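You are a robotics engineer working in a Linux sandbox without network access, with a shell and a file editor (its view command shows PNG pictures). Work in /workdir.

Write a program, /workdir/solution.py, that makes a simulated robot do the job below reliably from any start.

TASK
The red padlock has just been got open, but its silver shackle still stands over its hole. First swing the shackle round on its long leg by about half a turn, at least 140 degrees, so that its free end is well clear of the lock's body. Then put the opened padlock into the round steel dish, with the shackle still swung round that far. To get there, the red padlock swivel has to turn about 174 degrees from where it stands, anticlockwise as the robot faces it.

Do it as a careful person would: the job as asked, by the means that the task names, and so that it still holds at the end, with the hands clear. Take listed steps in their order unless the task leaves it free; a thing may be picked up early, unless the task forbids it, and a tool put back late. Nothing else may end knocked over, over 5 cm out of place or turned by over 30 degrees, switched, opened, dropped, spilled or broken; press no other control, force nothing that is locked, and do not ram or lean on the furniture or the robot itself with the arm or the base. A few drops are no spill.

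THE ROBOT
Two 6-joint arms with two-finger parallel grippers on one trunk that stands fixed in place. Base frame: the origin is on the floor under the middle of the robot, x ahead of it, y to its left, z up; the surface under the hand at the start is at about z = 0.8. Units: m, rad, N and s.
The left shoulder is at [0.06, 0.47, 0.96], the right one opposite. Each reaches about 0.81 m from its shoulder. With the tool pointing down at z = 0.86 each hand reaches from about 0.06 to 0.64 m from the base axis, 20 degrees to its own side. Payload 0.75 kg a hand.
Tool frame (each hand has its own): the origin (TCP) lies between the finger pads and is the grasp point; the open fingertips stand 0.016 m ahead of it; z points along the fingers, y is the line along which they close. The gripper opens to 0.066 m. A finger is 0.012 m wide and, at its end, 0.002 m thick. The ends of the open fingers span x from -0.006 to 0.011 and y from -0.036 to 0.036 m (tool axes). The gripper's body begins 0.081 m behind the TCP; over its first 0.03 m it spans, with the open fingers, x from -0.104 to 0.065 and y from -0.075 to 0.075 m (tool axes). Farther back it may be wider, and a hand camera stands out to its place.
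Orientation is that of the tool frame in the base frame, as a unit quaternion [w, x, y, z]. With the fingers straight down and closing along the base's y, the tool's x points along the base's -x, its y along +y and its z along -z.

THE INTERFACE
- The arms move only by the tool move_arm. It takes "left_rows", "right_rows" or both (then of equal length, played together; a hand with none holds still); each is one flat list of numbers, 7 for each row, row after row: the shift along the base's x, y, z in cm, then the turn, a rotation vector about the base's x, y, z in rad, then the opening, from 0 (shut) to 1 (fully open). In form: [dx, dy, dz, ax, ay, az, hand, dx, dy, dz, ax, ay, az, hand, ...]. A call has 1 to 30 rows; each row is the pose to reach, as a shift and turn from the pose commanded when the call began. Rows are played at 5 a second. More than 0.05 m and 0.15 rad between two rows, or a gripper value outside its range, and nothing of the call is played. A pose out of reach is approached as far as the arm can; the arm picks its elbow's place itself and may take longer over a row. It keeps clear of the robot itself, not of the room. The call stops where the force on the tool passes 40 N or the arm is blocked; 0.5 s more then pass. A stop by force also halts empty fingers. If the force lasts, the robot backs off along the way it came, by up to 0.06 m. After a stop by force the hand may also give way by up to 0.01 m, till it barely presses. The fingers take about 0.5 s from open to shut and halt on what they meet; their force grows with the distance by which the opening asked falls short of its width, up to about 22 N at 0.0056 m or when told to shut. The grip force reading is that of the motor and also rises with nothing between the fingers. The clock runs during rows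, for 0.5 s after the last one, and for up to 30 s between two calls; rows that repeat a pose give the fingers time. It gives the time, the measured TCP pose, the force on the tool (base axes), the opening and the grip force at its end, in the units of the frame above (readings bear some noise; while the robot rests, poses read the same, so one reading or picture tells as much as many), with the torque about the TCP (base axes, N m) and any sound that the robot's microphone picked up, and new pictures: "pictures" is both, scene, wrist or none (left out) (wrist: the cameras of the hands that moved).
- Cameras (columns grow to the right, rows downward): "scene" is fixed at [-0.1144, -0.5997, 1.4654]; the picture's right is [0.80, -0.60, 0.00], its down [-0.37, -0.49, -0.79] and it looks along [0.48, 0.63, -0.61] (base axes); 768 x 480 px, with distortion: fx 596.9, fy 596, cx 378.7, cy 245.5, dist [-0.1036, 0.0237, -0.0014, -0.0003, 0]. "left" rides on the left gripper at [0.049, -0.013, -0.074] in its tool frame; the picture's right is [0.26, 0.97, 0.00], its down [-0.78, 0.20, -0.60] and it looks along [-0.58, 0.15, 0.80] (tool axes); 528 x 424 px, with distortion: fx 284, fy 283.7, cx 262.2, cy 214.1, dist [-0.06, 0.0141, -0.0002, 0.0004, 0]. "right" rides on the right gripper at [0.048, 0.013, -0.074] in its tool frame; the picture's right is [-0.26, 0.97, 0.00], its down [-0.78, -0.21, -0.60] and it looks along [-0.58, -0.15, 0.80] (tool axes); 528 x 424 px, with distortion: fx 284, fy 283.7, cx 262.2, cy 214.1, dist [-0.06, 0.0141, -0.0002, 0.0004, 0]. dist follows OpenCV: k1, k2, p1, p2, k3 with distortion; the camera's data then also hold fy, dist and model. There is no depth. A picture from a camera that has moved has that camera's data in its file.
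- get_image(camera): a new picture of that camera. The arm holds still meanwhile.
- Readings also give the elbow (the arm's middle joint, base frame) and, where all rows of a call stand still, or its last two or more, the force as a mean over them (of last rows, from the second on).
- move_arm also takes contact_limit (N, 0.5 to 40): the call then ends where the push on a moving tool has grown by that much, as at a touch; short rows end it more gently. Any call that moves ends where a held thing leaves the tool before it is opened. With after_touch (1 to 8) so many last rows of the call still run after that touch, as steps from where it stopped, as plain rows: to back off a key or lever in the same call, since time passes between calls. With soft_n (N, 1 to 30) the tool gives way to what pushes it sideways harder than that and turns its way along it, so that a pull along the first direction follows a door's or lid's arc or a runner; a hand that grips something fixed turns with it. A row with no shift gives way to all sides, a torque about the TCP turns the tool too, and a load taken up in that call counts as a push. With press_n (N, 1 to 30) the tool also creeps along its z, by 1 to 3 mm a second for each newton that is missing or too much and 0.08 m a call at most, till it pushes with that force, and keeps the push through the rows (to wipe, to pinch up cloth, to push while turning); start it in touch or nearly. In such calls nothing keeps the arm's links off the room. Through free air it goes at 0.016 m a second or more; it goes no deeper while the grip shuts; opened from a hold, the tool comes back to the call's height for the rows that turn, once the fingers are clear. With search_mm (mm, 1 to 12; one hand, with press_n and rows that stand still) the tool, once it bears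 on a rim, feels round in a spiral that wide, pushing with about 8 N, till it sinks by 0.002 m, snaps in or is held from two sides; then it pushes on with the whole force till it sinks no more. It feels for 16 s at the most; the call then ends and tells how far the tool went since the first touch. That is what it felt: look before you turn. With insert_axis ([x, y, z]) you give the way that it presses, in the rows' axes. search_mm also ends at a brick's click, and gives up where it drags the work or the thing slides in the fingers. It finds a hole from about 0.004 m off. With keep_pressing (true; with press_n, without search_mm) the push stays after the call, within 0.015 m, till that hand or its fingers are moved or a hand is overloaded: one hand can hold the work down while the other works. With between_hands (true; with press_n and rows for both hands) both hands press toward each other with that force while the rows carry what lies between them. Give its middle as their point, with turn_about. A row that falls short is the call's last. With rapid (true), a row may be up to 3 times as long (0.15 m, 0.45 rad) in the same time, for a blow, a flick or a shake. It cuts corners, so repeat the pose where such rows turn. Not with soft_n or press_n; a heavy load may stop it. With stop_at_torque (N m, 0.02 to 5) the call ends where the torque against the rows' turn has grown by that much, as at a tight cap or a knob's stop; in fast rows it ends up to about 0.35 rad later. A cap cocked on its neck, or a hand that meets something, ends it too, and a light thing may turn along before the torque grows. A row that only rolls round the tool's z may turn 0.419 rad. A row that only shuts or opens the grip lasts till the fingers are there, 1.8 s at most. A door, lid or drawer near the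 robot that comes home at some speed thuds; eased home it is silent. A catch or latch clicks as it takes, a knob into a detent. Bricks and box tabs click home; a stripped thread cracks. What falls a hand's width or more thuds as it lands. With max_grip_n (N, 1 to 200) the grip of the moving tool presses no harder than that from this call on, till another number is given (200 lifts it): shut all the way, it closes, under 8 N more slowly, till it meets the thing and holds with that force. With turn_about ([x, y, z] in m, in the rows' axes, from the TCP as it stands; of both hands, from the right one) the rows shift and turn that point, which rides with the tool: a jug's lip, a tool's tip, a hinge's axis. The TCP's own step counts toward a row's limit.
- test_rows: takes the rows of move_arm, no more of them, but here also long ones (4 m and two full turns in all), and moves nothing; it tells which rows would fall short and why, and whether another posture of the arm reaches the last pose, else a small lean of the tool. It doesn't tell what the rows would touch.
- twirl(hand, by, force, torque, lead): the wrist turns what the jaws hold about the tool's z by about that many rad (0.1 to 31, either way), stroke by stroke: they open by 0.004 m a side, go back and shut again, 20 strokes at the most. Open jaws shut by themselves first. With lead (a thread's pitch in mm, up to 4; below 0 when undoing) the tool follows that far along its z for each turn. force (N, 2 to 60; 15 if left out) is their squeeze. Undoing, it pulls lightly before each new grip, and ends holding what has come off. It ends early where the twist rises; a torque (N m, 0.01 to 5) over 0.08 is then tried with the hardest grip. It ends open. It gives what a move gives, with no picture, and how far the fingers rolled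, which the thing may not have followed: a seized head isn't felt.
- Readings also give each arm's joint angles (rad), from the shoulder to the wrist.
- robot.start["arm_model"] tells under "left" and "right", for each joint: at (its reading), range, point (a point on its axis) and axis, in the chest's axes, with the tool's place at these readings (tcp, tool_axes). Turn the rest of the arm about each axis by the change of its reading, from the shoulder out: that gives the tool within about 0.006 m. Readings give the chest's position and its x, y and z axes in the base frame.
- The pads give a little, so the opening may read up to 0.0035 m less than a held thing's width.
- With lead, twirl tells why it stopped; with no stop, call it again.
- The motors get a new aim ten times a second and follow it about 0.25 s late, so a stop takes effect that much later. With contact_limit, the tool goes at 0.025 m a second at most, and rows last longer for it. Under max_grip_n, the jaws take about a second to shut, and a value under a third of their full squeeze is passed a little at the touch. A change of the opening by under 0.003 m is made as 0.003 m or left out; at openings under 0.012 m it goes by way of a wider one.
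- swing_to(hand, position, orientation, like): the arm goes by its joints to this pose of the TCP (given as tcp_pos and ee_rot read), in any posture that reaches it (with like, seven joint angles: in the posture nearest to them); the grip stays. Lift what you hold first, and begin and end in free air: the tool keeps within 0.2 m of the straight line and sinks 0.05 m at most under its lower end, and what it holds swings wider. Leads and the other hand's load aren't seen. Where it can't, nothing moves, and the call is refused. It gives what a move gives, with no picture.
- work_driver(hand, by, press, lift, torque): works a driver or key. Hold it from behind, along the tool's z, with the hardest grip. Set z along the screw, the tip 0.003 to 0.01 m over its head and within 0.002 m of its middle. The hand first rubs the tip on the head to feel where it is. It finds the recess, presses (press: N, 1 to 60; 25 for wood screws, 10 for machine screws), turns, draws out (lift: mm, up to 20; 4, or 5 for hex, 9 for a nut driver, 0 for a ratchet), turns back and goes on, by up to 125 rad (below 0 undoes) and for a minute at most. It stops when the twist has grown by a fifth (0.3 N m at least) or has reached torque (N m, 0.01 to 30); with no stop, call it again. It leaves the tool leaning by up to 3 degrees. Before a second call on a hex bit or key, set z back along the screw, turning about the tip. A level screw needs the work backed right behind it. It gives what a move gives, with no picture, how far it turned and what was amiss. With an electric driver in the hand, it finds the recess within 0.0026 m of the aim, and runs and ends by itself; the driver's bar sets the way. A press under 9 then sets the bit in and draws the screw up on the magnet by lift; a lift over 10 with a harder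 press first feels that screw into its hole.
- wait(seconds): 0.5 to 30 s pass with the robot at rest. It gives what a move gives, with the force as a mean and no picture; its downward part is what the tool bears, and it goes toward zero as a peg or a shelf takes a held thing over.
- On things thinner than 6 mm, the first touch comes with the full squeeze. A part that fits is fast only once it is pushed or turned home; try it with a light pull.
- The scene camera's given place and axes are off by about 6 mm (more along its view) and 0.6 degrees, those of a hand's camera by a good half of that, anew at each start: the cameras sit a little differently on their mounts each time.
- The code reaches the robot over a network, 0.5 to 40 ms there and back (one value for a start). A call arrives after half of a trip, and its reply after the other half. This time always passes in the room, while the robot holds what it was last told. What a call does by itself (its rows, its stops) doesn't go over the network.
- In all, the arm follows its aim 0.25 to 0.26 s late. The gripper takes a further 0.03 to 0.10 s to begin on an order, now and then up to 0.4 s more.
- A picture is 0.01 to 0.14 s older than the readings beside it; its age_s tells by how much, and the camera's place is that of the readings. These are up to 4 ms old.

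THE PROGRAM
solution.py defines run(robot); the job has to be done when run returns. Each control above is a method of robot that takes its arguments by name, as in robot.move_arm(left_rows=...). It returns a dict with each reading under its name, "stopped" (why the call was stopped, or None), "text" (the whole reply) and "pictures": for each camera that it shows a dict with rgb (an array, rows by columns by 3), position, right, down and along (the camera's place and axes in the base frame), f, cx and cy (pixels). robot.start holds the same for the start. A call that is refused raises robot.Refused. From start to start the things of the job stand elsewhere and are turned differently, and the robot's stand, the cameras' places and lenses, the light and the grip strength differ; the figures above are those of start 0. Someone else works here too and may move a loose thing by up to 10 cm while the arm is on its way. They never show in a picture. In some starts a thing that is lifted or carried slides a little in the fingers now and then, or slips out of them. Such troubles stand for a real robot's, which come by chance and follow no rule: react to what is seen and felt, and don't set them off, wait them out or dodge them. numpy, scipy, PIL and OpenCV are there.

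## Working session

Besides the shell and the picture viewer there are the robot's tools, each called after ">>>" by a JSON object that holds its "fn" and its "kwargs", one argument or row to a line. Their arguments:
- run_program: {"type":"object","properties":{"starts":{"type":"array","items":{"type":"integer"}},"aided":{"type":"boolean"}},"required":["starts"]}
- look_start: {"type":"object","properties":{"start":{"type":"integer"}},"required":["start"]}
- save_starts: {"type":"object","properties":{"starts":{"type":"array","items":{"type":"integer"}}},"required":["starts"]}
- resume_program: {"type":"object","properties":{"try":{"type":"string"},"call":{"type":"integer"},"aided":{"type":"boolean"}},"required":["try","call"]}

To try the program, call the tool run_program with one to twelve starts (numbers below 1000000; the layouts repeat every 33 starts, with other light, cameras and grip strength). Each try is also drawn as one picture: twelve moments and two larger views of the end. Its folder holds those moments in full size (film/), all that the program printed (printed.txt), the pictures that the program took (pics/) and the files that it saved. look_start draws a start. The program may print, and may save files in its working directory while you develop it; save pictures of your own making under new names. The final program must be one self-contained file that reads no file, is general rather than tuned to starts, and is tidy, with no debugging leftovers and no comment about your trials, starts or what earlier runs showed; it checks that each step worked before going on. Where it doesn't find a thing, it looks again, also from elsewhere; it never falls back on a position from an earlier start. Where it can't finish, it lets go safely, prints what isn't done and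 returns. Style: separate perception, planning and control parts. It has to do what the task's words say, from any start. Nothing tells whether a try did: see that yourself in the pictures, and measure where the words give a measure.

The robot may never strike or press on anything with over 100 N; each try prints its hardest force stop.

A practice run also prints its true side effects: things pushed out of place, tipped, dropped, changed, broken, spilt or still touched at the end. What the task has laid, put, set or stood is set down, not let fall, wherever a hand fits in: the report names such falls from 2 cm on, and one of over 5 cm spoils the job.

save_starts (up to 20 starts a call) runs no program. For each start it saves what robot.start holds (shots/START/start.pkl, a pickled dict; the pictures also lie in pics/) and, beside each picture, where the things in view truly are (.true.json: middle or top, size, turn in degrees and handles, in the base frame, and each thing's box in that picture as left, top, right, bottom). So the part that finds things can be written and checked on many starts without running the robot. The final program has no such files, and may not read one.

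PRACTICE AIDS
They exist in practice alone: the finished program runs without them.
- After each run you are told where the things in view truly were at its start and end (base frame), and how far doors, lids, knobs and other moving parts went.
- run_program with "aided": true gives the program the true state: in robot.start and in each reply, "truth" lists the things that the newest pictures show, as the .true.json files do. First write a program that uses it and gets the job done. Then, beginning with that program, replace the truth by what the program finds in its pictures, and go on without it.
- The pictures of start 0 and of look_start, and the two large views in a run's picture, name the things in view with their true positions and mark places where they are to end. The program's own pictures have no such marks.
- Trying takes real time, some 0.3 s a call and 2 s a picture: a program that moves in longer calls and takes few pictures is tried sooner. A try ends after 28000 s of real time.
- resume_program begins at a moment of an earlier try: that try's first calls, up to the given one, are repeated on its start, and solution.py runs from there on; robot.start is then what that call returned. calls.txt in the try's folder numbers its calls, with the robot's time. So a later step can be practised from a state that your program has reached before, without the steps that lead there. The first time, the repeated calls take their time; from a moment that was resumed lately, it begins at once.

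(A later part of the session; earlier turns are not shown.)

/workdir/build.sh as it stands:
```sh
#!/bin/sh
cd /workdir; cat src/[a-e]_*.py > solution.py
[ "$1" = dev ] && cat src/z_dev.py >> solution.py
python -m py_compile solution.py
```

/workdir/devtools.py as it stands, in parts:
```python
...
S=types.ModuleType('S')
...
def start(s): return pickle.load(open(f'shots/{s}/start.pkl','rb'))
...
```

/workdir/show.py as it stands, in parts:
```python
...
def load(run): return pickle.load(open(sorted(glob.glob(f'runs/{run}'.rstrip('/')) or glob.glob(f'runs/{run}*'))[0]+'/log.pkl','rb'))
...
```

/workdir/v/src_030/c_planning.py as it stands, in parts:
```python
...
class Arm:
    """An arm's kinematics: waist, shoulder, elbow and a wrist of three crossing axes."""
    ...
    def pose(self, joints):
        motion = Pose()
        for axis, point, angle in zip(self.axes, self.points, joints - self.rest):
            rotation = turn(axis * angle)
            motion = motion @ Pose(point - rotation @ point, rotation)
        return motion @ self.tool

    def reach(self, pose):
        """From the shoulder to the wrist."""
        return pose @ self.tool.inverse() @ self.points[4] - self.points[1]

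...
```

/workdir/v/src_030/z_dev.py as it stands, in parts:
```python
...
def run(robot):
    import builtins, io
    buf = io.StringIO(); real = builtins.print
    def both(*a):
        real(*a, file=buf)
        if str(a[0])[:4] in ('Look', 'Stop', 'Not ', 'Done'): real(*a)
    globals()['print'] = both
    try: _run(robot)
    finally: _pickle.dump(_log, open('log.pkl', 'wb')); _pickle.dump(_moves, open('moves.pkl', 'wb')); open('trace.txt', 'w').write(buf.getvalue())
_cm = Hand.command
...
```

>>> {"fn": "run_program", "kwargs": {
  "starts": [330,333,336,339,342,345,348,351,354,357,360]
}}

```text
start 330: the program ran to its end; ended at 127 s after 82 calls; force stops 0; side effects: none; picture: runs/032_start330/film.png
truly, at the start (base frame, m): red padlock middle [0.389, 0.1, 0.808], turned -91.0 degrees; steel parts dish middle [0.284, -0.211, 0.821], turned -33.0 degrees; red padlock shackle middle [0.354, 0.101, 0.807], slid to 0.008 (shut 0.0, open 0.008); red padlock key middle [0.407, 0.1, 0.808], turned -91.0 degrees; twenty-two millimetre spanner middle [0.488, -0.139, 0.804], turned -88.0 degrees; small padlock shackle middle [0.646, -0.232, 0.844], slid to 0.0001 (shut 0.0, open 0.008); twenty-four millimetre spanner middle [0.496, -0.415, 0.805], turned 91.0 degrees; blue padlock shackle middle [0.582, 0.129, 0.809], slid to 0.0001 (shut 0.0, open 0.009); small padlock middle [0.646, -0.232, 0.816], turned 145.0 degrees; blue padlock middle [0.612, 0.142, 0.809], turned -65.0 degrees; blue padlock key middle [0.631, 0.15, 0.809], turned -65.0 degrees; seventeen millimetre spanner middle [0.721, -0.143, 0.803], turned -109.0 degrees; big padlock shackle middle [0.662, -0.484, 0.852], slid to 0.0001 (shut 0.0, open 0.011)
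truly, at the end (base frame, m): red padlock middle [0.278, -0.201, 0.822], turned 94.0 degrees; steel parts dish middle [0.284, -0.211, 0.821], turned -33.0 degrees; red padlock shackle middle [0.315, -0.223, 0.825], slid to 0.008 (shut 0.0, open 0.008); red padlock key middle [0.26, -0.202, 0.822], turned 94.0 degrees; twenty-four millimetre spanner middle [0.496, -0.415, 0.805], turned 91.0 degrees; vice jaw middle [0.57, 0.52, 0.87], slid to -0.0 (shut 0.0, open 0.08); twenty-two millimetre spanner middle [0.488, -0.139, 0.804], turned -88.0 degrees; large lock nut middle [0.52, -0.605, 0.813], turned -90.0 degrees; small padlock shackle middle [0.646, -0.232, 0.844], slid to 0.0001 (shut 0.0, open 0.008); big padlock shackle middle [0.662, -0.484, 0.852], slid to 0.0001 (shut 0.0, open 0.011); small padlock middle [0.646, -0.232, 0.816], turned 145.0 degrees
truly, parts that move: red padlock shackle slides from 0 (shut) to 8 (open) mm: 8 at the start, 8 to 8 on the way, 8 at the end; small padlock shackle slides from 0 (shut) to 8 (open) mm: 0.1 at the start, 0.1 to 0.1 on the way, 0.1 at the end; blue padlock shackle slides from 0 (shut) to 9 (open) mm: 0.1 at the start, 0.1 to 0.1 on the way, 0.1 at the end; big padlock shackle slides from 0 (shut) to 11 (open) mm: 0.1 at the start, 0.1 to 0.1 on the way, 0.1 at the end; vice jaw slides from 0 (shut) to 80 (open) mm: -0 at the start, -0 to -0 on the way, -0 at the end
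Done: the opened padlock lies in the dish.

start 333: the program ran to its end; ended at 136 s after 85 calls; force stops 0; side effects: none; picture: runs/032_start333/film.png
truly, at the start (base frame, m): red padlock middle [0.489, 0.0, 0.808], turned -90.0 degrees; steel parts dish middle [0.376, -0.193, 0.821], turned -117.0 degrees; red padlock shackle middle [0.454, 0.001, 0.807], slid to 0.008 (shut 0.0, open 0.008); red padlock key middle [0.507, 0.0, 0.808], turned -90.0 degrees
truly, at the end (base frame, m): red padlock middle [0.37, -0.179, 0.822], turned 96.0 degrees; steel parts dish middle [0.376, -0.193, 0.821], turned -117.0 degrees; red padlock key middle [0.351, -0.181, 0.822], turned 96.0 degrees; red padlock shackle middle [0.407, -0.2, 0.821], slid to 0.008 (shut 0.0, open 0.008); twenty-two millimetre spanner middle [0.588, -0.239, 0.804], turned -88.0 degrees; twenty-four millimetre spanner middle [0.596, -0.515, 0.805], turned 91.0 degrees; vice jaw middle [0.67, 0.42, 0.87], slid to -0.0 (shut 0.0, open 0.08)
truly, parts that move: red padlock shackle slides from 0 (shut) to 8 (open) mm: 8 at the start, 8 to 8 on the way, 8 at the end; vice jaw slides from 0 (shut) to 80 (open) mm: -0 at the start, -0 to -0 on the way, -0 at the end; blue padlock shackle slides from 0 (shut) to 9 (open) mm: 0.1 at the start, 0.1 to 0.1 on the way, 0.1 at the end; small padlock shackle slides from 0 (shut) to 8 (open) mm: 0.1 at the start, 0.1 to 0.1 on the way, 0.1 at the end
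Done: the opened padlock lies in the dish.

start 336: the program ran to its end; ended at 155 s after 105 calls; force stops 9, the hardest at 40 N; side effects: none; picture: runs/032_start336/film.png
truly, at the start (base frame, m): red padlock middle [0.389, 0.1, 0.808], turned -91.0 degrees; steel parts dish middle [0.345, -0.092, 0.821], turned -12.0 degrees; red padlock shackle middle [0.354, 0.101, 0.807], slid to 0.008 (shut 0.0, open 0.008); red padlock key middle [0.407, 0.1, 0.808], turned -91.0 degrees; twenty-two millimetre spanner middle [0.488, -0.139, 0.804], turned -88.0 degrees; blue padlock shackle middle [0.582, 0.129, 0.809], slid to 0.0001 (shut 0.0, open 0.009); blue padlock middle [0.612, 0.142, 0.809], turned -65.0 degrees; blue padlock key middle [0.631, 0.15, 0.809], turned -65.0 degrees
truly, at the end (base frame, m): red padlock middle [0.354, -0.095, 0.822], turned -44.0 degrees; steel parts dish middle [0.345, -0.092, 0.821], turned -12.0 degrees; twenty-four millimetre spanner middle [0.496, -0.415, 0.805], turned 91.0 degrees; red padlock shackle middle [0.311, -0.103, 0.823], slid to 0.008 (shut 0.0, open 0.008); red padlock key middle [0.367, -0.082, 0.822], turned -44.0 degrees; vice jaw middle [0.57, 0.52, 0.87], slid to -0.0 (shut 0.0, open 0.08); twenty-two millimetre spanner middle [0.488, -0.139, 0.804], turned -88.0 degrees; large lock nut middle [0.52, -0.605, 0.813], turned -90.0 degrees; small padlock shackle middle [0.646, -0.232, 0.844], slid to 0.0001 (shut 0.0, open 0.008); vice screw bar middle [0.57, 0.595, 0.846], turned to -0.0 degrees (shut 0.0, open 200.0); big padlock shackle middle [0.662, -0.484, 0.852], slid to 0.0001 (shut 0.0, open 0.011); small padlock middle [0.646, -0.232, 0.816], turned 145.0 degrees
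truly, parts that move: red padlock shackle slides from 0 (shut) to 8 (open) mm: 8 at the start, 8 to 8 on the way, 8 at the end; blue padlock shackle slides from 0 (shut) to 9 (open) mm: 0.1 at the start, 0.1 to 0.1 on the way, 0.1 at the end; small padlock shackle slides from 0 (shut) to 8 (open) mm: 0.1 at the start, 0.1 to 0.1 on the way, 0.1 at the end; big padlock shackle slides from 0 (shut) to 11 (open) mm: 0.1 at the start, 0.1 to 0.1 on the way, 0.1 at the end; vice jaw slides from 0 (shut) to 80 (open) mm: -0 at the start, -0 to -0 on the way, -0 at the end; vice screw bar turns from 0 (shut) to 200 (open) degrees: -0 at the start, -0 to -0 on the way, -0 at the end
Looking again, as the left arm was stopped: stopped in row 4 (left hand): the force on the tool passed its limit at 40 N (the readings are from after the stop); the commanded pose is now the measured one.
Looking again, as the left arm was stopped: stopped in row 5 (left hand): the force on the tool passed its limit at 40 N (the readings are from after the stop); the commanded pose is now the measured one.
Looking again, as the left arm was stopped: stopped in row 4 (left hand): the force on the tool passed its limit at 40 N (the readings are from after the stop); the commanded pose is now the measured one.
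Looking again, as the left arm was stopped: stopped in row 3 (left hand): the force on the tool passed its limit at 40 N (the readings are from after the stop); the commanded pose is now the measured one.
Looking again, as the left arm was stopped: stopped in row 4 (left hand): the force on the tool passed its limit at 40 N (the readings are from after the stop); the commanded pose is now the measured one.
Looking again, as the left arm was stopped: stopped in row 4 (left hand): the force on the tool passed its limit at 40 N (the readings are from after the stop); the commanded pose is now the measured one.
Looking again, as the left arm was stopped: stopped in row 3 (left hand): the force on the tool passed its limit at 40 N (the readings are from after the stop); the commanded pose is now the measured one.
Looking again, as the left arm was stopped: stopped in row 4 (left hand): the force on the tool passed its limit at 40 N (the readings are from after the stop); the commanded pose is now the measured one.
Looking again, as the left arm was stopped: stopped in row 4 (left hand): the force on the tool passed its limit at 40 N (the readings are from after the stop); the commanded pose is now the measured one.
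Done: the opened padlock lies in the dish.

start 339: the program ran to its end; ended at 130 s after 82 calls; force stops 0; side effects: none; picture: runs/032_start339/film.png
truly, at the start (base frame, m): red padlock middle [0.389, 0.05, 0.808], turned -91.0 degrees; steel parts dish middle [0.27, -0.263, 0.821], turned 57.0 degrees; red padlock shackle middle [0.354, 0.051, 0.807], slid to 0.008 (shut 0.0, open 0.008); red padlock key middle [0.407, 0.05, 0.808], turned -91.0 degrees; twenty-two millimetre spanner middle [0.488, -0.189, 0.804], turned -88.0 degrees; blue padlock shackle middle [0.582, 0.079, 0.809], slid to 0.0001 (shut 0.0, open 0.009); blue padlock middle [0.612, 0.092, 0.809], turned -65.0 degrees; small padlock shackle middle [0.646, -0.282, 0.844], slid to 0.0001 (shut 0.0, open 0.008); small padlock middle [0.646, -0.282, 0.816], turned 145.0 degrees; twenty-four millimetre spanner middle [0.496, -0.465, 0.805], turned 91.0 degrees; blue padlock key middle [0.631, 0.1, 0.809], turned -65.0 degrees; seventeen millimetre spanner middle [0.721, -0.193, 0.803], turned -109.0 degrees
truly, at the end (base frame, m): red padlock middle [0.265, -0.244, 0.822], turned 89.0 degrees; steel parts dish middle [0.27, -0.263, 0.821], turned 57.0 degrees; red padlock shackle middle [0.3, -0.27, 0.825], slid to 0.008 (shut 0.0, open 0.008); red padlock key middle [0.246, -0.243, 0.822], turned 89.0 degrees; twenty-four millimetre spanner middle [0.496, -0.465, 0.805], turned 91.0 degrees; vice jaw middle [0.57, 0.47, 0.87], slid to -0.0 (shut 0.0, open 0.08); twenty-two millimetre spanner middle [0.488, -0.189, 0.804], turned -88.0 degrees; vice screw bar middle [0.57, 0.545, 0.846], turned to -0.0 degrees (shut 0.0, open 200.0); small padlock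 shackle middle [0.646, -0.282, 0.844], slid to 0.0001 (shut 0.0, open 0.008); small padlock middle [0.646, -0.282, 0.816], turned 145.0 degrees; large lock nut middle [0.52, -0.655, 0.813], turned -90.0 degrees
truly, parts that move: red padlock shackle slides from 0 (shut) to 8 (open) mm: 8 at the start, 8 to 8 on the way, 8 at the end; blue padlock shackle slides from 0 (shut) to 9 (open) mm: 0.1 at the start, 0.1 to 0.1 on the way, 0.1 at the end; small padlock shackle slides from 0 (shut) to 8 (open) mm: 0.1 at the start, 0.1 to 0.1 on the way, 0.1 at the end; vice jaw slides from 0 (shut) to 80 (open) mm: -0 at the start, -0 to -0 on the way, -0 at the end; vice screw bar turns from 0 (shut) to 200 (open) degrees: -0 at the start, -0 to -0 on the way, -0 at the end
Done: the opened padlock lies in the dish.

start 342: the program ran to its end; ended at 86 s after 58 calls; force stops 0; side effects: none; picture: runs/032_start342/film.png
truly, at the start (base frame, m): red padlock middle [0.489, 0.1, 0.808], turned -91.0 degrees; steel parts dish middle [0.364, -0.044, 0.821], turned -56.0 degrees; red padlock shackle middle [0.454, 0.101, 0.807], slid to 0.008 (shut 0.0, open 0.008); red padlock key middle [0.507, 0.1, 0.808], turned -91.0 degrees; twenty-two millimetre spanner middle [0.588, -0.139, 0.804], turned -88.0 degrees
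truly, at the end (base frame, m): red padlock middle [0.356, -0.051, 0.822], turned -156.0 degrees; steel parts dish middle [0.364, -0.044, 0.821], turned -56.0 degrees; red padlock key middle [0.364, -0.067, 0.822], turned -156.0 degrees; twenty-four millimetre spanner middle [0.596, -0.415, 0.805], turned 91.0 degrees; red padlock shackle middle [0.365, -0.008, 0.821], slid to 0.008 (shut 0.0, open 0.008); vice jaw middle [0.67, 0.52, 0.87], slid to -0.0 (shut 0.0, open 0.08)
truly, parts that move: red padlock shackle slides from 0 (shut) to 8 (open) mm: 8 at the start, 8 to 8 on the way, 8 at the end; blue padlock shackle slides from 0 (shut) to 9 (open) mm: 0.1 at the start, 0.1 to 0.1 on the way, 0.1 at the end; small padlock shackle slides from 0 (shut) to 8 (open) mm: 0.1 at the start, 0.1 to 0.1 on the way, 0.1 at the end; vice jaw slides from 0 (shut) to 80 (open) mm: -0 at the start, -0 to -0 on the way, -0 at the end
Done: the opened padlock lies in the dish.

start 345: the program ran to its end; ended at 125 s after 80 calls; force stops 0; side effects: none; picture: runs/032_start345/film.png
truly, at the start (base frame, m): red padlock middle [0.489, 0.05, 0.808], turned -90.0 degrees; steel parts dish middle [0.396, -0.253, 0.821], turned -27.0 degrees; red padlock shackle middle [0.454, 0.051, 0.807], slid to 0.008 (shut 0.0, open 0.008); red padlock key middle [0.507, 0.05, 0.808], turned -90.0 degrees; twenty-two millimetre spanner middle [0.588, -0.189, 0.804], turned -88.0 degrees
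truly, at the end (base frame, m): red padlock middle [0.398, -0.241, 0.822], turned 66.0 degrees; steel parts dish middle [0.396, -0.253, 0.821], turned -27.0 degrees; red padlock shackle middle [0.42, -0.279, 0.821], slid to 0.008 (shut 0.0, open 0.008); red padlock key middle [0.382, -0.234, 0.822], turned 66.0 degrees; twenty-four millimetre spanner middle [0.596, -0.465, 0.805], turned 91.0 degrees; twenty-two millimetre spanner middle [0.588, -0.189, 0.804], turned -88.0 degrees
truly, parts that move: red padlock shackle slides from 0 (shut) to 8 (open) mm: 8 at the start, 8 to 8 on the way, 8 at the end; blue padlock shackle slides from 0 (shut) to 9 (open) mm: 0.1 at the start, 0.1 to 0.1 on the way, 0.1 at the end; small padlock shackle slides from 0 (shut) to 8 (open) mm: 0.1 at the start, 0.1 to 0.1 on the way, 0.1 at the end; vice jaw slides from 0 (shut) to 80 (open) mm: -0 at the start, -0 to -0 on the way, -0 at the end; big padlock shackle slides from 0 (shut) to 11 (open) mm: 0.1 at the start, 0.1 to 0.1 on the way, 0.1 at the end
Done: the opened padlock lies in the dish.

start 348: the program ran to its end; ended at 140 s after 97 calls; force stops 0; side effects: none; picture: runs/032_start348/film.png
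truly, at the start (base frame, m): red padlock middle [0.439, 0.05, 0.808], turned -90.0 degrees; steel parts dish middle [0.32, -0.144, 0.821], turned 37.0 degrees; red padlock shackle middle [0.404, 0.051, 0.807], slid to 0.008 (shut 0.0, open 0.008); red padlock key middle [0.457, 0.05, 0.808], turned -90.0 degrees; twenty-two millimetre spanner middle [0.538, -0.189, 0.804], turned -88.0 degrees; blue padlock shackle middle [0.632, 0.079, 0.809], slid to 0.0001 (shut 0.0, open 0.009)
truly, at the end (base frame, m): red padlock middle [0.335, -0.16, 0.822], turned -73.0 degrees; steel parts dish middle [0.32, -0.144, 0.821], turned 37.0 degrees; red padlock shackle middle [0.293, -0.146, 0.821], slid to 0.008 (shut 0.0, open 0.008); red padlock key middle [0.352, -0.154, 0.822], turned -73.0 degrees; twenty-four millimetre spanner middle [0.546, -0.465, 0.805], turned 91.0 degrees; twenty-two millimetre spanner middle [0.538, -0.189, 0.804], turned -88.0 degrees; vice jaw middle [0.62, 0.47, 0.87], slid to -0.0 (shut 0.0, open 0.08)
truly, parts that move: red padlock shackle slides from 0 (shut) to 8 (open) mm: 8 at the start, 8 to 8 on the way, 8 at the end; blue padlock shackle slides from 0 (shut) to 9 (open) mm: 0.1 at the start, 0.1 to 0.1 on the way, 0.1 at the end; small padlock shackle slides from 0 (shut) to 8 (open) mm: 0.1 at the start, 0.1 to 0.1 on the way, 0.1 at the end; vice jaw slides from 0 (shut) to 80 (open) mm: -0 at the start, -0 to -0 on the way, -0 at the end; vice screw bar turns from 0 (shut) to 200 (open) degrees: -0 at the start, -0 to -0 on the way, -0 at the end
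Looking again, as the lock slipped out of the fingers.
Looking again, as the lock slipped out of the fingers.
Done: the opened padlock lies in the dish.

start 351: the program ran to its end; ended at 122 s after 80 calls; force stops 0; side effects: none; picture: runs/032_start351/film.png
truly, at the start (base frame, m): red padlock middle [0.489, 0.05, 0.808], turned -91.0 degrees; steel parts dish middle [0.398, -0.254, 0.821], turned 29.0 degrees; red padlock shackle middle [0.454, 0.051, 0.807], slid to 0.008 (shut 0.0, open 0.008); red padlock key middle [0.507, 0.05, 0.808], turned -91.0 degrees; blue padlock shackle middle [0.682, 0.079, 0.809], slid to 0.0001 (shut 0.0, open 0.009); twenty-two millimetre spanner middle [0.588, -0.189, 0.804], turned -88.0 degrees; blue padlock middle [0.712, 0.092, 0.809], turned -65.0 degrees
truly, at the end (base frame, m): red padlock middle [0.396, -0.237, 0.822], turned 66.0 degrees; steel parts dish middle [0.398, -0.254, 0.821], turned 29.0 degrees; red padlock shackle middle [0.418, -0.275, 0.824], slid to 0.008 (shut 0.0, open 0.008); red padlock key middle [0.38, -0.23, 0.822], turned 66.0 degrees; twenty-four millimetre spanner middle [0.596, -0.465, 0.805], turned 91.0 degrees; twenty-two millimetre spanner middle [0.588, -0.189, 0.804], turned -88.0 degrees; vice jaw middle [0.67, 0.47, 0.87], slid to -0.0 (shut 0.0, open 0.08)
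truly, parts that move: red padlock shackle slides from 0 (shut) to 8 (open) mm: 8 at the start, 8 to 8 on the way, 8 at the end; blue padlock shackle slides from 0 (shut) to 9 (open) mm: 0.1 at the start, 0.1 to 0.1 on the way, 0.1 at the end; small padlock shackle slides from 0 (shut) to 8 (open) mm: 0.1 at the start, 0.1 to 0.1 on the way, 0.1 at the end; vice jaw slides from 0 (shut) to 80 (open) mm: -0 at the start, -0 to -0 on the way, -0 at the end
Done: the opened padlock lies in the dish.

start 354: the program ran to its end; ended at 131 s after 84 calls; force stops 0; side effects: none; picture: runs/032_start354/film.png
truly, at the start (base frame, m): red padlock middle [0.439, 0.0, 0.808], turned -90.0 degrees; steel parts dish middle [0.356, -0.354, 0.821], turned -141.0 degrees; red padlock shackle middle [0.404, 0.001, 0.807], slid to 0.008 (shut 0.0, open 0.008); red padlock key middle [0.457, 0.0, 0.808], turned -90.0 degrees; twenty-two millimetre spanner middle [0.538, -0.239, 0.804], turned -88.0 degrees; blue padlock shackle middle [0.632, 0.029, 0.809], slid to 0.0001 (shut 0.0, open 0.009); blue padlock middle [0.662, 0.042, 0.809], turned -65.0 degrees
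truly, at the end (base frame, m): red padlock middle [0.356, -0.34, 0.822], turned 65.0 degrees; steel parts dish middle [0.356, -0.354, 0.821], turned -141.0 degrees; red padlock key middle [0.34, -0.333, 0.822], turned 65.0 degrees; red padlock shackle middle [0.378, -0.378, 0.821], slid to 0.008 (shut 0.0, open 0.008); twenty-two millimetre spanner middle [0.538, -0.239, 0.804], turned -88.0 degrees; vice jaw middle [0.62, 0.42, 0.87], slid to -0.0 (shut 0.0, open 0.08); twenty-four millimetre spanner middle [0.546, -0.515, 0.805], turned 91.0 degrees; vice screw bar middle [0.62, 0.495, 0.846], turned to -0.0 degrees (shut 0.0, open 200.0)
truly, parts that move: red padlock shackle slides from 0 (shut) to 8 (open) mm: 8 at the start, 8 to 8 on the way, 8 at the end; blue padlock shackle slides from 0 (shut) to 9 (open) mm: 0.1 at the start, 0.1 to 0.1 on the way, 0.1 at the end; vice jaw slides from 0 (shut) to 80 (open) mm: -0 at the start, -0 to -0 on the way, -0 at the end; vice screw bar turns from 0 (shut) to 200 (open) degrees: -0 at the start, -0 to -0 on the way, -0 at the end; small padlock shackle slides from 0 (shut) to 8 (open) mm: 0.1 at the start, 0.1 to 0.1 on the way, 0.1 at the end
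Looking again, as the lock slipped out of the fingers.
Done: the opened padlock lies in the dish.

start 357: the program ran to its end; ended at 99 s after 62 calls; force stops 0; side effects: none; picture: runs/032_start357/film.png
truly, at the start (base frame, m): red padlock middle [0.389, 0.0, 0.808], turned -91.0 degrees; steel parts dish middle [0.345, -0.317, 0.821], turned 105.0 degrees; red padlock shackle middle [0.354, 0.001, 0.807], slid to 0.008 (shut 0.0, open 0.008); red padlock key middle [0.407, 0.0, 0.808], turned -91.0 degrees; twenty-two millimetre spanner middle [0.488, -0.239, 0.804], turned -88.0 degrees; blue padlock shackle middle [0.582, 0.029, 0.809], slid to 0.0001 (shut 0.0, open 0.009); twenty-four millimetre spanner middle [0.496, -0.515, 0.805], turned 91.0 degrees; blue padlock middle [0.612, 0.042, 0.809], turned -65.0 degrees; small padlock shackle middle [0.646, -0.332, 0.844], slid to 0.0001 (shut 0.0, open 0.008); blue padlock key middle [0.631, 0.05, 0.809], turned -65.0 degrees; small padlock middle [0.646, -0.332, 0.816], turned 145.0 degrees; big padlock shackle middle [0.662, -0.584, 0.852], slid to 0.0001 (shut 0.0, open 0.011); vice jaw middle [0.57, 0.42, 0.87], slid to -0.0 (shut 0.0, open 0.08); big padlock middle [0.663, -0.585, 0.819], turned -82.0 degrees; seventeen millimetre spanner middle [0.721, -0.243, 0.803], turned -109.0 degrees
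truly, at the end (base frame, m): red padlock middle [0.347, -0.308, 0.822], turned 71.0 degrees; steel parts dish middle [0.345, -0.317, 0.821], turned 105.0 degrees; red padlock key middle [0.33, -0.302, 0.822], turned 71.0 degrees; red padlock shackle middle [0.372, -0.343, 0.821], slid to 0.008 (shut 0.0, open 0.008); twenty-two millimetre spanner middle [0.488, -0.239, 0.804], turned -88.0 degrees; twenty-four millimetre spanner middle [0.496, -0.515, 0.805], turned 91.0 degrees; small padlock shackle middle [0.646, -0.332, 0.844], slid to 0.0001 (shut 0.0, open 0.008); small padlock middle [0.646, -0.332, 0.816], turned 145.0 degrees
truly, parts that move: red padlock shackle slides from 0 (shut) to 8 (open) mm: 8 at the start, 8 to 8 on the way, 8 at the end; blue padlock shackle slides from 0 (shut) to 9 (open) mm: 0.1 at the start, 0.1 to 0.1 on the way, 0.1 at the end; small padlock shackle slides from 0 (shut) to 8 (open) mm: 0.1 at the start, 0.1 to 0.1 on the way, 0.1 at the end; big padlock shackle slides from 0 (shut) to 11 (open) mm: 0.1 at the start, 0.1 to 0.1 on the way, 0.1 at the end; vice jaw slides from 0 (shut) to 80 (open) mm: -0 at the start, -0 to -0 on the way, -0 at the end; vice screw bar turns from 0 (shut) to 200 (open) degrees: -0 at the start, -0 to -0 on the way, -0 at the end
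Done: the opened padlock lies in the dish.

start 360: the program ran to its end; ended at 142 s after 102 calls; force stops 0; side effects: none; picture: runs/032_start360/film.png
truly, at the start (base frame, m): red padlock middle [0.439, 0.05, 0.808], turned -90.0 degrees; steel parts dish middle [0.361, -0.259, 0.821], turned 37.0 degrees; red padlock shackle middle [0.404, 0.051, 0.807], slid to 0.008 (shut 0.0, open 0.008); red padlock key middle [0.457, 0.05, 0.808], turned -90.0 degrees; twenty-two millimetre spanner middle [0.538, -0.189, 0.804], turned -88.0 degrees
truly, at the end (base frame, m): red padlock middle [0.35, -0.256, 0.822], turned -179.0 degrees; steel parts dish middle [0.361, -0.259, 0.821], turned 37.0 degrees; red padlock key middle [0.35, -0.274, 0.822], turned -179.0 degrees; red padlock shackle middle [0.375, -0.22, 0.821], slid to 0.008 (shut 0.0, open 0.008); twenty-four millimetre spanner middle [0.546, -0.465, 0.805], turned 91.0 degrees; twenty-two millimetre spanner middle [0.538, -0.189, 0.804], turned -88.0 degrees; vice jaw middle [0.62, 0.47, 0.87], slid to -0.0 (shut 0.0, open 0.08)
truly, parts that move: red padlock shackle slides from 0 (shut) to 8 (open) mm: 8 at the start, 8 to 8 on the way, 8 at the end; blue padlock shackle slides from 0 (shut) to 9 (open) mm: 0.1 at the start, 0.1 to 0.1 on the way, 0.1 at the end; small padlock shackle slides from 0 (shut) to 8 (open) mm: 0.1 at the start, 0.1 to 0.1 on the way, 0.1 at the end; vice jaw slides from 0 (shut) to 80 (open) mm: -0 at the start, -0 to -0 on the way, -0 at the end; vice screw bar turns from 0 (shut) to 200 (open) degrees: -0 at the start, -0 to -0 on the way, -0 at the end
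Looking again, as the lock slipped out of the fingers.
Done: the opened padlock lies in the dish.
```

```bash
cd /workdir && ls runs/032_start336 runs/032_start336/pics | head -70 | tr '\n' ' '; echo; cut -c1-220 runs/032_start336/calls.txt | head -50
```

```text
runs/032_start336: calls.txt film film.png pics printed.txt solution.py  runs/032_start336/pics: 000_left.json 000_left.png 000_right.json 000_right.png 000_scene.json 000_scene.png 001_scene.json 001_scene.png 002_scene.json 002_scene.png 007_left.json 007_left.png 009_left.json 009_left.png 011_left.json 011_left.png 014_left.json 014_left.png 017_left.json 017_left.png 019_left.json 019_left.png 023_left.json 023_left.png 024_scene.json 024_scene.png 028_left.json 028_left.png 032_right.json 032_right.png 034_right.json 034_right.png 039_left.json 039_left.png 049_left.json 049_left.png 051_right.json 051_right.png 054_right.json 054_right.png 057_scene.json 057_scene.png 061_left.json 061_left.png 086_left.json 086_left.png 091_scene.json 091_scene.png 092_scene.json 092_scene.png 095_left.json 095_left.png 100_right.json 100_right.png 103_right.json 103_right.png 105_right.json 105_right.png 110_right.json 110_right.png 114_right.json 
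1 0.2 s get_image
2 1.8 s get_image
3 4.2 s move_arm
4 5.5 s move_arm
5 7.3 s move_arm
6 7.3 s get_image
7 9.8 s move_arm
8 9.8 s get_image
9 11.3 s move_arm
10 11.3 s get_image
11 12.4 s move_arm
12 12.4 s get_image
13 13.7 s move_arm
14 15.1 s move_arm
15 15.1 s get_image
16 16.2 s move_arm
17 16.2 s get_image
18 17.9 s move_arm
19 19.2 s move_arm
20 19.2 s get_image
21 19.8 s get_image
22 22.9 s move_arm
23 26.7 s move_arm
24 26.7 s get_image
25 32.1 s move_arm
26 33.2 s move_arm
27 33.2 s get_image
28 34.5 s move_arm
29 34.5 s get_image
30 36.1 s move_arm
31 37.0 s move_arm
32 38.8 s move_arm
33 38.8 s get_image
34 39.9 s move_arm
35 42.5 s move_arm
36 45.0 s move_arm
37 47.5 s move_arm
38 49.9 s move_arm
39 52.2 s move_arm
40 54.4 s move_arm
41 54.4 s get_image
42 56.3 s move_arm
43 56.4 s get_image
44 57.7 s move_arm
45 57.7 s get_image
46 63.1 s move_arm
47 63.1 s get_image
48 71.0 s move_arm
49 72.2 s move_arm
50 72.2 s get_image
```

View /workdir/runs/032_start336/film.png

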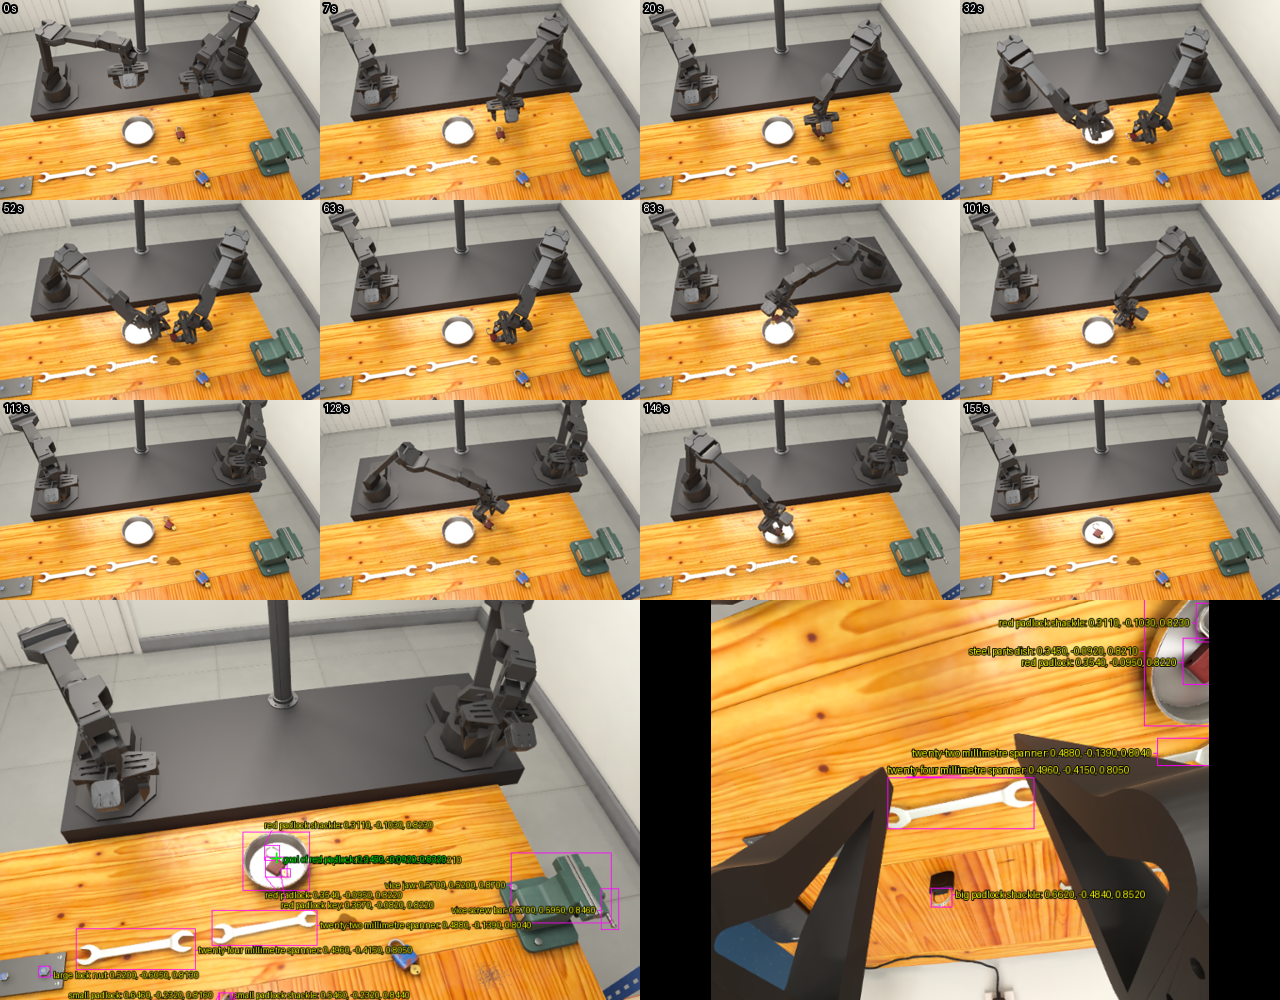

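```bash
cd /workdir && ./build.sh dev
```

```text
(no output)
```

>>> {"fn": "run_program", "kwargs": {
  "starts": [336]
}}

```text
start 336: the program ran to its end; ended at 151 s after 101 calls; force stops 7, the hardest at 40 N; side effects: none; picture: runs/033_start336/film.png
truly, at the start (base frame, m): red padlock middle [0.389, 0.1, 0.808], turned -91.0 degrees; steel parts dish middle [0.345, -0.092, 0.821], turned -12.0 degrees; red padlock shackle middle [0.354, 0.101, 0.807], slid to 0.008 (shut 0.0, open 0.008); red padlock key middle [0.407, 0.1, 0.808], turned -91.0 degrees; twenty-two millimetre spanner middle [0.488, -0.139, 0.804], turned -88.0 degrees; blue padlock shackle middle [0.582, 0.129, 0.809], slid to 0.0001 (shut 0.0, open 0.009); blue padlock middle [0.612, 0.142, 0.809], turned -65.0 degrees; blue padlock key middle [0.631, 0.15, 0.809], turned -65.0 degrees
truly, at the end (base frame, m): red padlock middle [0.353, -0.095, 0.822], turned -43.0 degrees; steel parts dish middle [0.345, -0.092, 0.821], turned -12.0 degrees; twenty-four millimetre spanner middle [0.496, -0.415, 0.805], turned 91.0 degrees; red padlock shackle middle [0.31, -0.103, 0.822], slid to 0.008 (shut 0.0, open 0.008); vice jaw middle [0.57, 0.52, 0.87], slid to -0.0 (shut 0.0, open 0.08); red padlock key middle [0.365, -0.081, 0.822], turned -43.0 degrees; twenty-two millimetre spanner middle [0.488, -0.139, 0.804], turned -88.0 degrees; large lock nut middle [0.52, -0.605, 0.813], turned -90.0 degrees; vice screw bar middle [0.57, 0.595, 0.846], turned to -0.0 degrees (shut 0.0, open 200.0); small padlock shackle middle [0.646, -0.232, 0.844], slid to 0.0001 (shut 0.0, open 0.008); big padlock shackle middle [0.662, -0.484, 0.852], slid to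 0.0001 (shut 0.0, open 0.011); small padlock middle [0.646, -0.232, 0.816], turned 145.0 degrees
truly, parts that move: red padlock shackle slides from 0 (shut) to 8 (open) mm: 8 at the start, 8 to 8 on the way, 8 at the end; blue padlock shackle slides from 0 (shut) to 9 (open) mm: 0.1 at the start, 0.1 to 0.1 on the way, 0.1 at the end; small padlock shackle slides from 0 (shut) to 8 (open) mm: 0.1 at the start, 0.1 to 0.1 on the way, 0.1 at the end; big padlock shackle slides from 0 (shut) to 11 (open) mm: 0.1 at the start, 0.1 to 0.1 on the way, 0.1 at the end; vice jaw slides from 0 (shut) to 80 (open) mm: -0 at the start, -0 to -0 on the way, -0 at the end; vice screw bar turns from 0 (shut) to 200 (open) degrees: -0 at the start, -0 to -0 on the way, -0 at the end
Looking again, as the left arm was stopped: stopped in row 5 (left hand): the force on the tool passed its limit at 40 N (the readings are from after the stop); the commanded pose is now the measured one.
Looking again, as the left arm was stopped: stopped in row 7 (left hand): the force on the tool passed its limit at 40 N (the readings are from after the stop); the commanded pose is now the measured one.
Looking again, as the left arm was stopped: stopped in row 3 (left hand): the force on the tool passed its limit at 40 N (the readings are from after the stop); the commanded pose is now the measured one.
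Looking again, as the left arm was stopped: stopped in row 4 (left hand): the force on the tool passed its limit at 40 N (the readings are from after the stop); the commanded pose is now the measured one.
Looking again, as the left arm was stopped: stopped in row 4 (left hand): the force on the tool passed its limit at 40 N (the readings are from after the stop); the commanded pose is now the measured one.
Looking again, as the left arm was stopped: stopped in row 4 (left hand): the force on the tool passed its limit at 40 N (the readings are from after the stop); the commanded pose is now the measured one.
Looking again, as the left arm was stopped: stopped in row 4 (left hand): the force on the tool passed its limit at 40 N (the readings are from after the stop); the commanded pose is now the measured one.
Done: the opened padlock lies in the dish.
```

```bash
cd /workdir && awk '/plan_placing/,0' runs/033_start336/trace.txt | grep -v "plan_relay" | sed 's/stopped in row/STOP/; s/(left hand): the force on the tool passed its limit at 40 N (the readings are from after the stop); the commanded pose is now the measured one//' | cut -c1-200 | head -60
```

```text
   [20] plan_placing: cost 10.1 None None p[ 345.4 -105.8  832.2] x[-0.37  0.89 -0.26] z[ 0.1  -0.25 -0.96] (0.0s)
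72 lay_in_dish/travel left n31 p[ 344. -108.  888.] err[-1.2 -1.7 11.5][-0.8 -0.3  0.1] F[ 15. -29.   1.] gap 0.0368 
   [20] find_held_lock: p[5.4 0.2 9.7] x[ 0.96  0.01 -0.27] z[-0.27 -0.   -0.96] phi 155 b 0.71 w 0.93 (0.2s)
      fit_dish [ 0.349 -0.101  0.816] support 0.73
   [21] find_dish: [ 0.3486 -0.101   0.814 ] (0.5s)
74 lay_down/settle left n4 p[ 342. -110.  890.] err[0.3 2.4 2.2][-0.1 -0.   0.4] F[-13.  27.  -4.] gap 0.0368 
76 lay_down/settle left n2 p[ 342. -111.  888.] err[0.3 0.8 0.1][-0.2 -0.2  0.2] F[ 3. -8.  4.] gap 0.0368 
   CALL ['go', '_follow', 'follow', 'play'] STOP 5  [] [ 1.115  1.08   0.483  0.019  1.304 -0.068] [ 1.1154  1.0827  0.5303  0.0235  1.2501 -0.0707]
77 lay_in_dish/lay_down left n6 p[ 341. -112.  858.] err[-0.4 -0.2 14. ][-0.1 -0.1 -0.2] F[ 1.  1. -2.] gap 0.0368 STOP 5 
Looking again, as the left arm was stopped: STOP 5 .
   CALL ['travel', '_follow', 'follow', 'play'] STOP 7  [] [ 1.115  0.976  0.536 -0.019  1.365  0.182] [ 1.0979  0.6164  1.2716 -0.2662  1.3262  1.9719]
79 lay_aside/travel left n30 p[342. -98. 904.] err[  15.2 -149.3   60.8][ -1.7   0.5 -99.1] F[-16.  34.  -6.] gap 0.0368 STOP 7 
Looking again, as the left arm was stopped: STOP 7 .
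   CALL ['travel', '_follow', 'follow', 'play'] STOP 3  [] [ 1.115  0.955  0.56  -0.021  1.347  0.19 ] [ 1.0998  0.6836  1.3055 -0.2717  1.2442  1.9927]
81 lay_aside/travel left n26 p[342. -98. 910.] err[  15.6 -149.3   66.9][ -1.8  -0.3 -98.6] F[-17.  34.  -6.] gap 0.0368 STOP 3 
Looking again, as the left arm was stopped: STOP 3 .
   CALL ['travel', '_follow', 'follow', 'play'] STOP 4  [] [ 1.115  0.925  0.59  -0.033  1.349  0.274] [ 1.0997  0.6847  1.3045 -0.2717  1.2441  1.9928]
82 lay_aside/travel left n26 p[343. -93. 918.] err[  15.8 -144.5   74.9][ -2.6  -0.3 -94.1] F[-16.  31.  -5.] gap 0.0368 STOP 4 
Looking again, as the left arm was stopped: STOP 4 .
   CALL ['travel', '_follow', 'follow', 'play'] STOP 4  [] [ 1.115  0.885  0.639 -0.035  1.321  0.319] [ 1.0983  0.6842  1.3044 -0.2717  1.2446  1.9925]
84 lay_aside/travel left n25 p[342. -91. 927.] err[  15.3 -143.    83.9][ -3.5  -1.3 -91.6] F[-14.  30.  -6.] gap 0.0368 STOP 4 
Looking again, as the left arm was stopped: STOP 4 .
   CALL ['travel', '_follow', 'follow', 'play'] STOP 4  [] [ 1.115  0.853  0.677 -0.054  1.319  0.442] [ 1.0994  0.6832  1.3053 -0.2717  1.2447  1.9922]
86 lay_aside/travel left n24 p[343. -85. 934.] err[  16.  -136.3   90.3][ -4.4  -1.3 -84.9] F[-14.  29.  -6.] gap 0.0368 STOP 4 
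Looking again, as the left arm was stopped: STOP 4 .
   CALL ['travel', '_follow', 'follow', 'play'] STOP 4  [] [ 1.115  0.822  0.712 -0.066  1.311  0.527] [ 1.0979  0.6836  1.3033 -0.2716  1.2461  1.9916]
87 lay_aside/travel left n23 p[343. -80. 941.] err[  16.4 -131.8   98.1][ -5.2  -1.8 -80.1] F[-16.  31.  -7.] gap 0.0368 STOP 4 
Looking again, as the left arm was stopped: STOP 4 .
93 lay_aside/travel left n22 p[329.  50. 850.] err[ 2.1 -1.2  6.2][ 0.8 -1.1 -0.1] F[-0. -2.  4.] gap 0.0368 
94 lay_down/settle left n1 p[328.  51. 854.] err[ 1.5 -1.1  4.6][ 0.7 -1.  -0.1] F[ -1.   0. -11.] gap 0.0368 
95 lay_down/settle left n1 p[329.  50. 855.] err[ 1.7 -1.3  5.1][ 0.6 -0.9 -0.2] F[ 1. -6. -9.] gap 0.0368 
96 lay_down/settle left n1 p[329.  50. 856.] err[ 1.9 -1.5  6.7][ 0.5 -1.  -0.2] F[  7. -14.  -8.] gap 0.0368 
97 lay_aside/lay_down left n4 p[328.  49. 835.] err[ 1.1 -2.7  4.8][ 0.7 -1.  -0.3] F[ 0. -3.  5.] gap 0.0368 
99 lay_aside/lay_down left n3 p[328.  49. 820.] err[ 1.4 -2.3  5.1][ 0.8 -0.9 -0.6] F[ 3. -8.  8.] gap 0.0368 
103 lay_aside/lay_down left n8 p[307.  22. 894.] err[ 2.6 -8.  18.1][-0.4 -1.3 -0.3] F[ 4. -9. -6.] gap 0.0499 
   [22] follow_lying_lock: p[331.9  47.7 810.2] x[-0.71 -0.71 -0.01] z[-0.08  0.06  1.  ] phi 167 b 0.89 w 0.98 (0.1s)
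107 let_go left n10 p[296.   6. 985.] err[ 1.6 -5.4 12.2][ 0.1 -1.  -0.3] F[-10.  29.  -9.] gap 0.0499 
107 let_go/regain_posture left n1 p[296.   6. 985.] err[0. 0. 0.][ 0. -0. -0.] F[-10.  29.  -9.] gap 0.0499 
   CALL ['run', 'finish', 'let_go', 'regain_posture'] None [] [ 0.436 -0.284  1.861 -0.005  1.597  0.44 ] [ 0.4296 -0.314   1.8648  0.0003  1.5915  0.4291]
   [23] find_dish: [ 0.353  -0.0944  0.814 ] (1.2s)
   [24] red_places: [array([0.3299, 0.0549, 0.8075]), array([ 0.1878, -0.3524,  0.8075]), array([ 0.1917, -0.2167,  0.8075])] (0.0s)
   [25] plan_look: cost 0.6 left None p[317.3  67.5 926. ] x[-0.7   0.7  -0.17] z[ 0.12 -0.12 -0.98] (0.0s)
115 find_lock/travel left n12 p[321.  61. 931.] err[ 3.8 -6.3  4.9][-0.8 -0.6 -0.2] F[-10.  16.  -2.] gap 0.0638 
   [25] find_lying_lock: p[333.7  50.  807.9] x[-0.71 -0.7  -0.04] z[-0.05 -0.01  1.  ] phi -174 b 0.90 w 0.93 (0.4s)
      fit_dish [ 0.351 -0.093  0.818] support 0.74
   [26] find_dish: [ 0.3512 -0.0934  0.814 ] (0.4s)
   grasp cost 0.3 right 0.064 p[-0.4  0.  10.2] x[ 0.97  0.   -0.26] z[-0.26  0.   -0.97]
119 park/travel left n12 p[ 296.  363. 1071.] err[-3.5  3.2  0.8][ 0.2  0.5 -0.3] F[  1.  -2. -10.] gap 0.0638 
124 pick/travel right n15 p[313.  36. 903.] err[-0.1  2.7 -1.3][-0.4  0.   0.5] F[ -8. -20.  -1.] gap 0.0641 
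   [27] follow_lying_lock: p[323.8  58.9 806.2] x[-0.72 -0.7   0.01] z[0.01 0.01 1.  ] phi 169 b 0.81 w 0.77 (0.1s)
125 advance/pick right n3 p[315.  53. 860.] err[-1.   1.3 -0.5][-0.1  1.  -0.6] F[-11. -22.  -1.] gap 0.0641 
   [28] follow_lying_lock: p[324.8  58.6 805.9] x[-0.72 -0.69  0.02] z[ 0.02 -0.    1.  ] phi 176 b 0.74 w 1.01 (0.1s)
127 advance/pick right n2 p[321.  58. 841.] err[-0.5  3.3  3.8][ 0.2 -0.4  0.5] F[-3. -6.  5.] gap 0.0641 
   [29] follow_lying_lock: p[325.9  59.2 805.4] x[-0.72 -0.69  0.03] z[0.02 0.03 1.  ] phi 170 b 0.74 w 0.85 (0.1s)
128 pick/settle right n2 p[324.  59. 839.] err[1.1 2.2 3.7][ 0.5 -0.  -0.3] F[-11. -25.  -1.] gap 0.0641 
129 pick/settle right n1 p[323.  57. 836.] err[0.3 0.3 1. ][-0.2 -0.2  0. ] F[3. 3. 5.] gap 0.0641 
130 advance/pick right n3 p[326.  63. 817.] err[-0.8  2.8  3.7][0.4 0.  0.6] F[-12. -25.   5.] gap 0.0641 
   [30] follow_lying_lock: p[326.2  59.  806. ] x[-0.72 -0.69  0.05] z[0.03 0.05 1.  ] phi 171 b 0.76 w 0.87 (0.1s)
133 pick/lift right n3 p[325.  61. 828.] err[-0.6 -2.4 -9.5][-1.1  0.3 -0.2] F[  0.  -1. -12.] gap 0.0371 
   [31] find_held_lock: p[ 5.7 -0.4 10.3] x[ 0.96 -0.   -0.27] z[-0.27  0.   -0.96] phi 169 b 0.54 w 0.73 (0.5s)
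```

```bash
cd /workdir && cat > t39.py <<'E'
from show import *
import re
rows=[]
for f in sorted(glob.glob('runs/0[123]*/moves.pkl')):
    run=f.split('/')[1]
    if run<'016': continue
    try: M=pickle.load(open(f,'rb')); T=open(f.replace('moves.pkl','trace.txt')).read()
    except Exception as e: continue
    D={}
    for m in re.finditer(r'^\d+ (\S+) (left|right) n\d+ p\[([^\]]*)\].* F\[([^\]]*)\]',T,re.M):
        D[(m[2],tuple(np.array(m[3].split(),float)))]=(m[1],np.array(m[4].split(),float))
    for m in M:
        k=(m[0],tuple((m[6]*1000).round()+0.0))
        if k in D: rows.append((run,m[0],m[1][2],np.linalg.norm(D[k][1]),D[k][0]))
import collections
by=collections.defaultdict(list)
for r in rows: by[r[:2]].append(r)
out=[]
for k,R in by.items():
    e=np.array([r[2] for r in R]); F=np.array([r[3] for r in R]); load=F*np.sin(e/2)
    out.append((F.max(),k,e[F.argmax()],R[F.argmax()][4],e.min(),np.sort(load)[-1],load[:3].max(),len(R)))
out.sort(key=lambda o:-o[0])
for o in out[:22]: print('%.0f'%o[0],*o[1],'elbow %.2f %s | min elbow %.2f load %.1f first3 %.1f n%d'%o[2:])
L=np.array([o[5] for o in out]); print(np.percentile(L,[5,25,50,75,90,97,100]).round(1), np.percentile([o[4] for o in out],[0,3,10,25,50]).round(2))
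for k in [('033_start336','left'),('033_start336','right')]:
    print([(round(r[2],2),round(r[3])) for r in sorted(by[k],key=lambda r:r[2]) if r[3]>12])
st=pickle.load(open('shots/200/start.pkl','rb')); A=S.Arm(st,'left')
for e in (.45,.5,.6,.7,.8,.9,1,1.2): print(e, round(np.linalg.norm(A.reach(A.pose(np.array([0,.5,e,0,1,0])))),4),end='; ')
E
python t39.py
```

```text
36 030_start103 left elbow 0.88 pick/settle | min elbow 0.74 load 16.2 first3 12.8 n29
36 028_start43 left elbow 0.80 pick/settle | min elbow 0.75 load 16.0 first3 13.6 n18
35 030_start100 left elbow 0.85 lay_down/settle | min elbow 0.79 load 14.5 first3 14.4 n12
35 017_start62 left elbow 0.69 pick/settle | min elbow 0.65 load 15.9 first3 12.2 n10
35 024_start222 right elbow 0.84 pick/settle | min elbow 0.67 load 15.8 first3 11.8 n22
35 028_start37 left elbow 0.92 pick/settle | min elbow 0.85 load 16.6 first3 14.5 n12
34 027_start37 left elbow 0.95 pick/settle | min elbow 0.75 load 16.6 first3 13.4 n34
34 019_start97 right elbow 0.85 pick/settle | min elbow 0.71 load 15.0 first3 12.0 n198
34 029_start37 left elbow 0.95 pick/settle | min elbow 0.79 load 15.9 first3 14.3 n29
34 031_start109 left elbow 0.79 pick/settle | min elbow 0.79 load 15.9 first3 13.3 n12
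34 019_start70 left elbow 0.78 pick/settle | min elbow 0.74 load 15.7 first3 12.9 n55
34 027_start64 right elbow 0.53 let_go | min elbow 0.53 load 14.6 first3 14.4 n42
33 024_start202 left elbow 0.81 pick/settle | min elbow 0.81 load 16.7 first3 13.5 n13
33 031_start103 left elbow 0.84 advance/pick | min elbow 0.73 load 16.4 first3 12.5 n14
33 019_start76 left elbow 0.82 pick/travel | min elbow 0.76 load 16.8 first3 13.3 n79
33 018_start37 left elbow 0.96 pick/settle | min elbow 0.74 load 16.8 first3 13.9 n12
33 018_start43 left elbow 0.81 advance/pick | min elbow 0.68 load 15.9 first3 12.6 n14
33 033_start336 left elbow 0.47 lay_in_dish/travel | min elbow 0.37 load 15.4 first3 15.4 n12
33 029_start57 right elbow 0.95 advance/pick | min elbow 0.77 load 15.0 first3 11.6 n42
32 028_start64 right elbow 0.91 advance/pick | min elbow 0.35 load 15.4 first3 14.2 n37
32 019_start82 left elbow 0.94 pick/settle | min elbow 0.87 load 15.7 first3 11.5 n98
32 024_start219 left elbow 0.83 pick/travel | min elbow 0.83 load 16.2 first3 14.0 n13
[13.5 14.2 15.  15.7 16.5 17.3 18.8] [0.32 0.56 0.7  0.77 1.02]
[(np.float64(0.39), 30), (np.float64(0.47), 33), (np.float64(1.41), 19), (np.float64(1.52), 19), (np.float64(1.52), 12), (np.float64(1.53), 22), (np.float64(1.57), 19)]
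[(np.float64(1.0), 12), (np.float64(1.05), 27), (np.float64(1.09), 25), (np.float64(1.21), 22), (np.float64(1.31), 18), (np.float64(1.32), 25), (np.float64(1.36), 21), (np.float64(1.37), 23), (np.float64(1.45), 17), (np.float64(1.46), 23), (np.float64(1.47), 19), (np.float64(1.54), 15), (np.float64(1.54), 21), (np.float64(1.55), 18), (np.float64(1.55), 17), (np.float64(1.6), 16), (np.float64(1.66), 16), (np.float64(1.71), 18), (np.float64(1.81), 18), (np.float64(1.86), 15)]
0.45 0.6011; 0.5 0.5989; 0.6 0.5936; 0.7 0.5868; 0.8 0.5785; 0.9 0.5688; 1 0.5576; 1.2 0.5311; 
```

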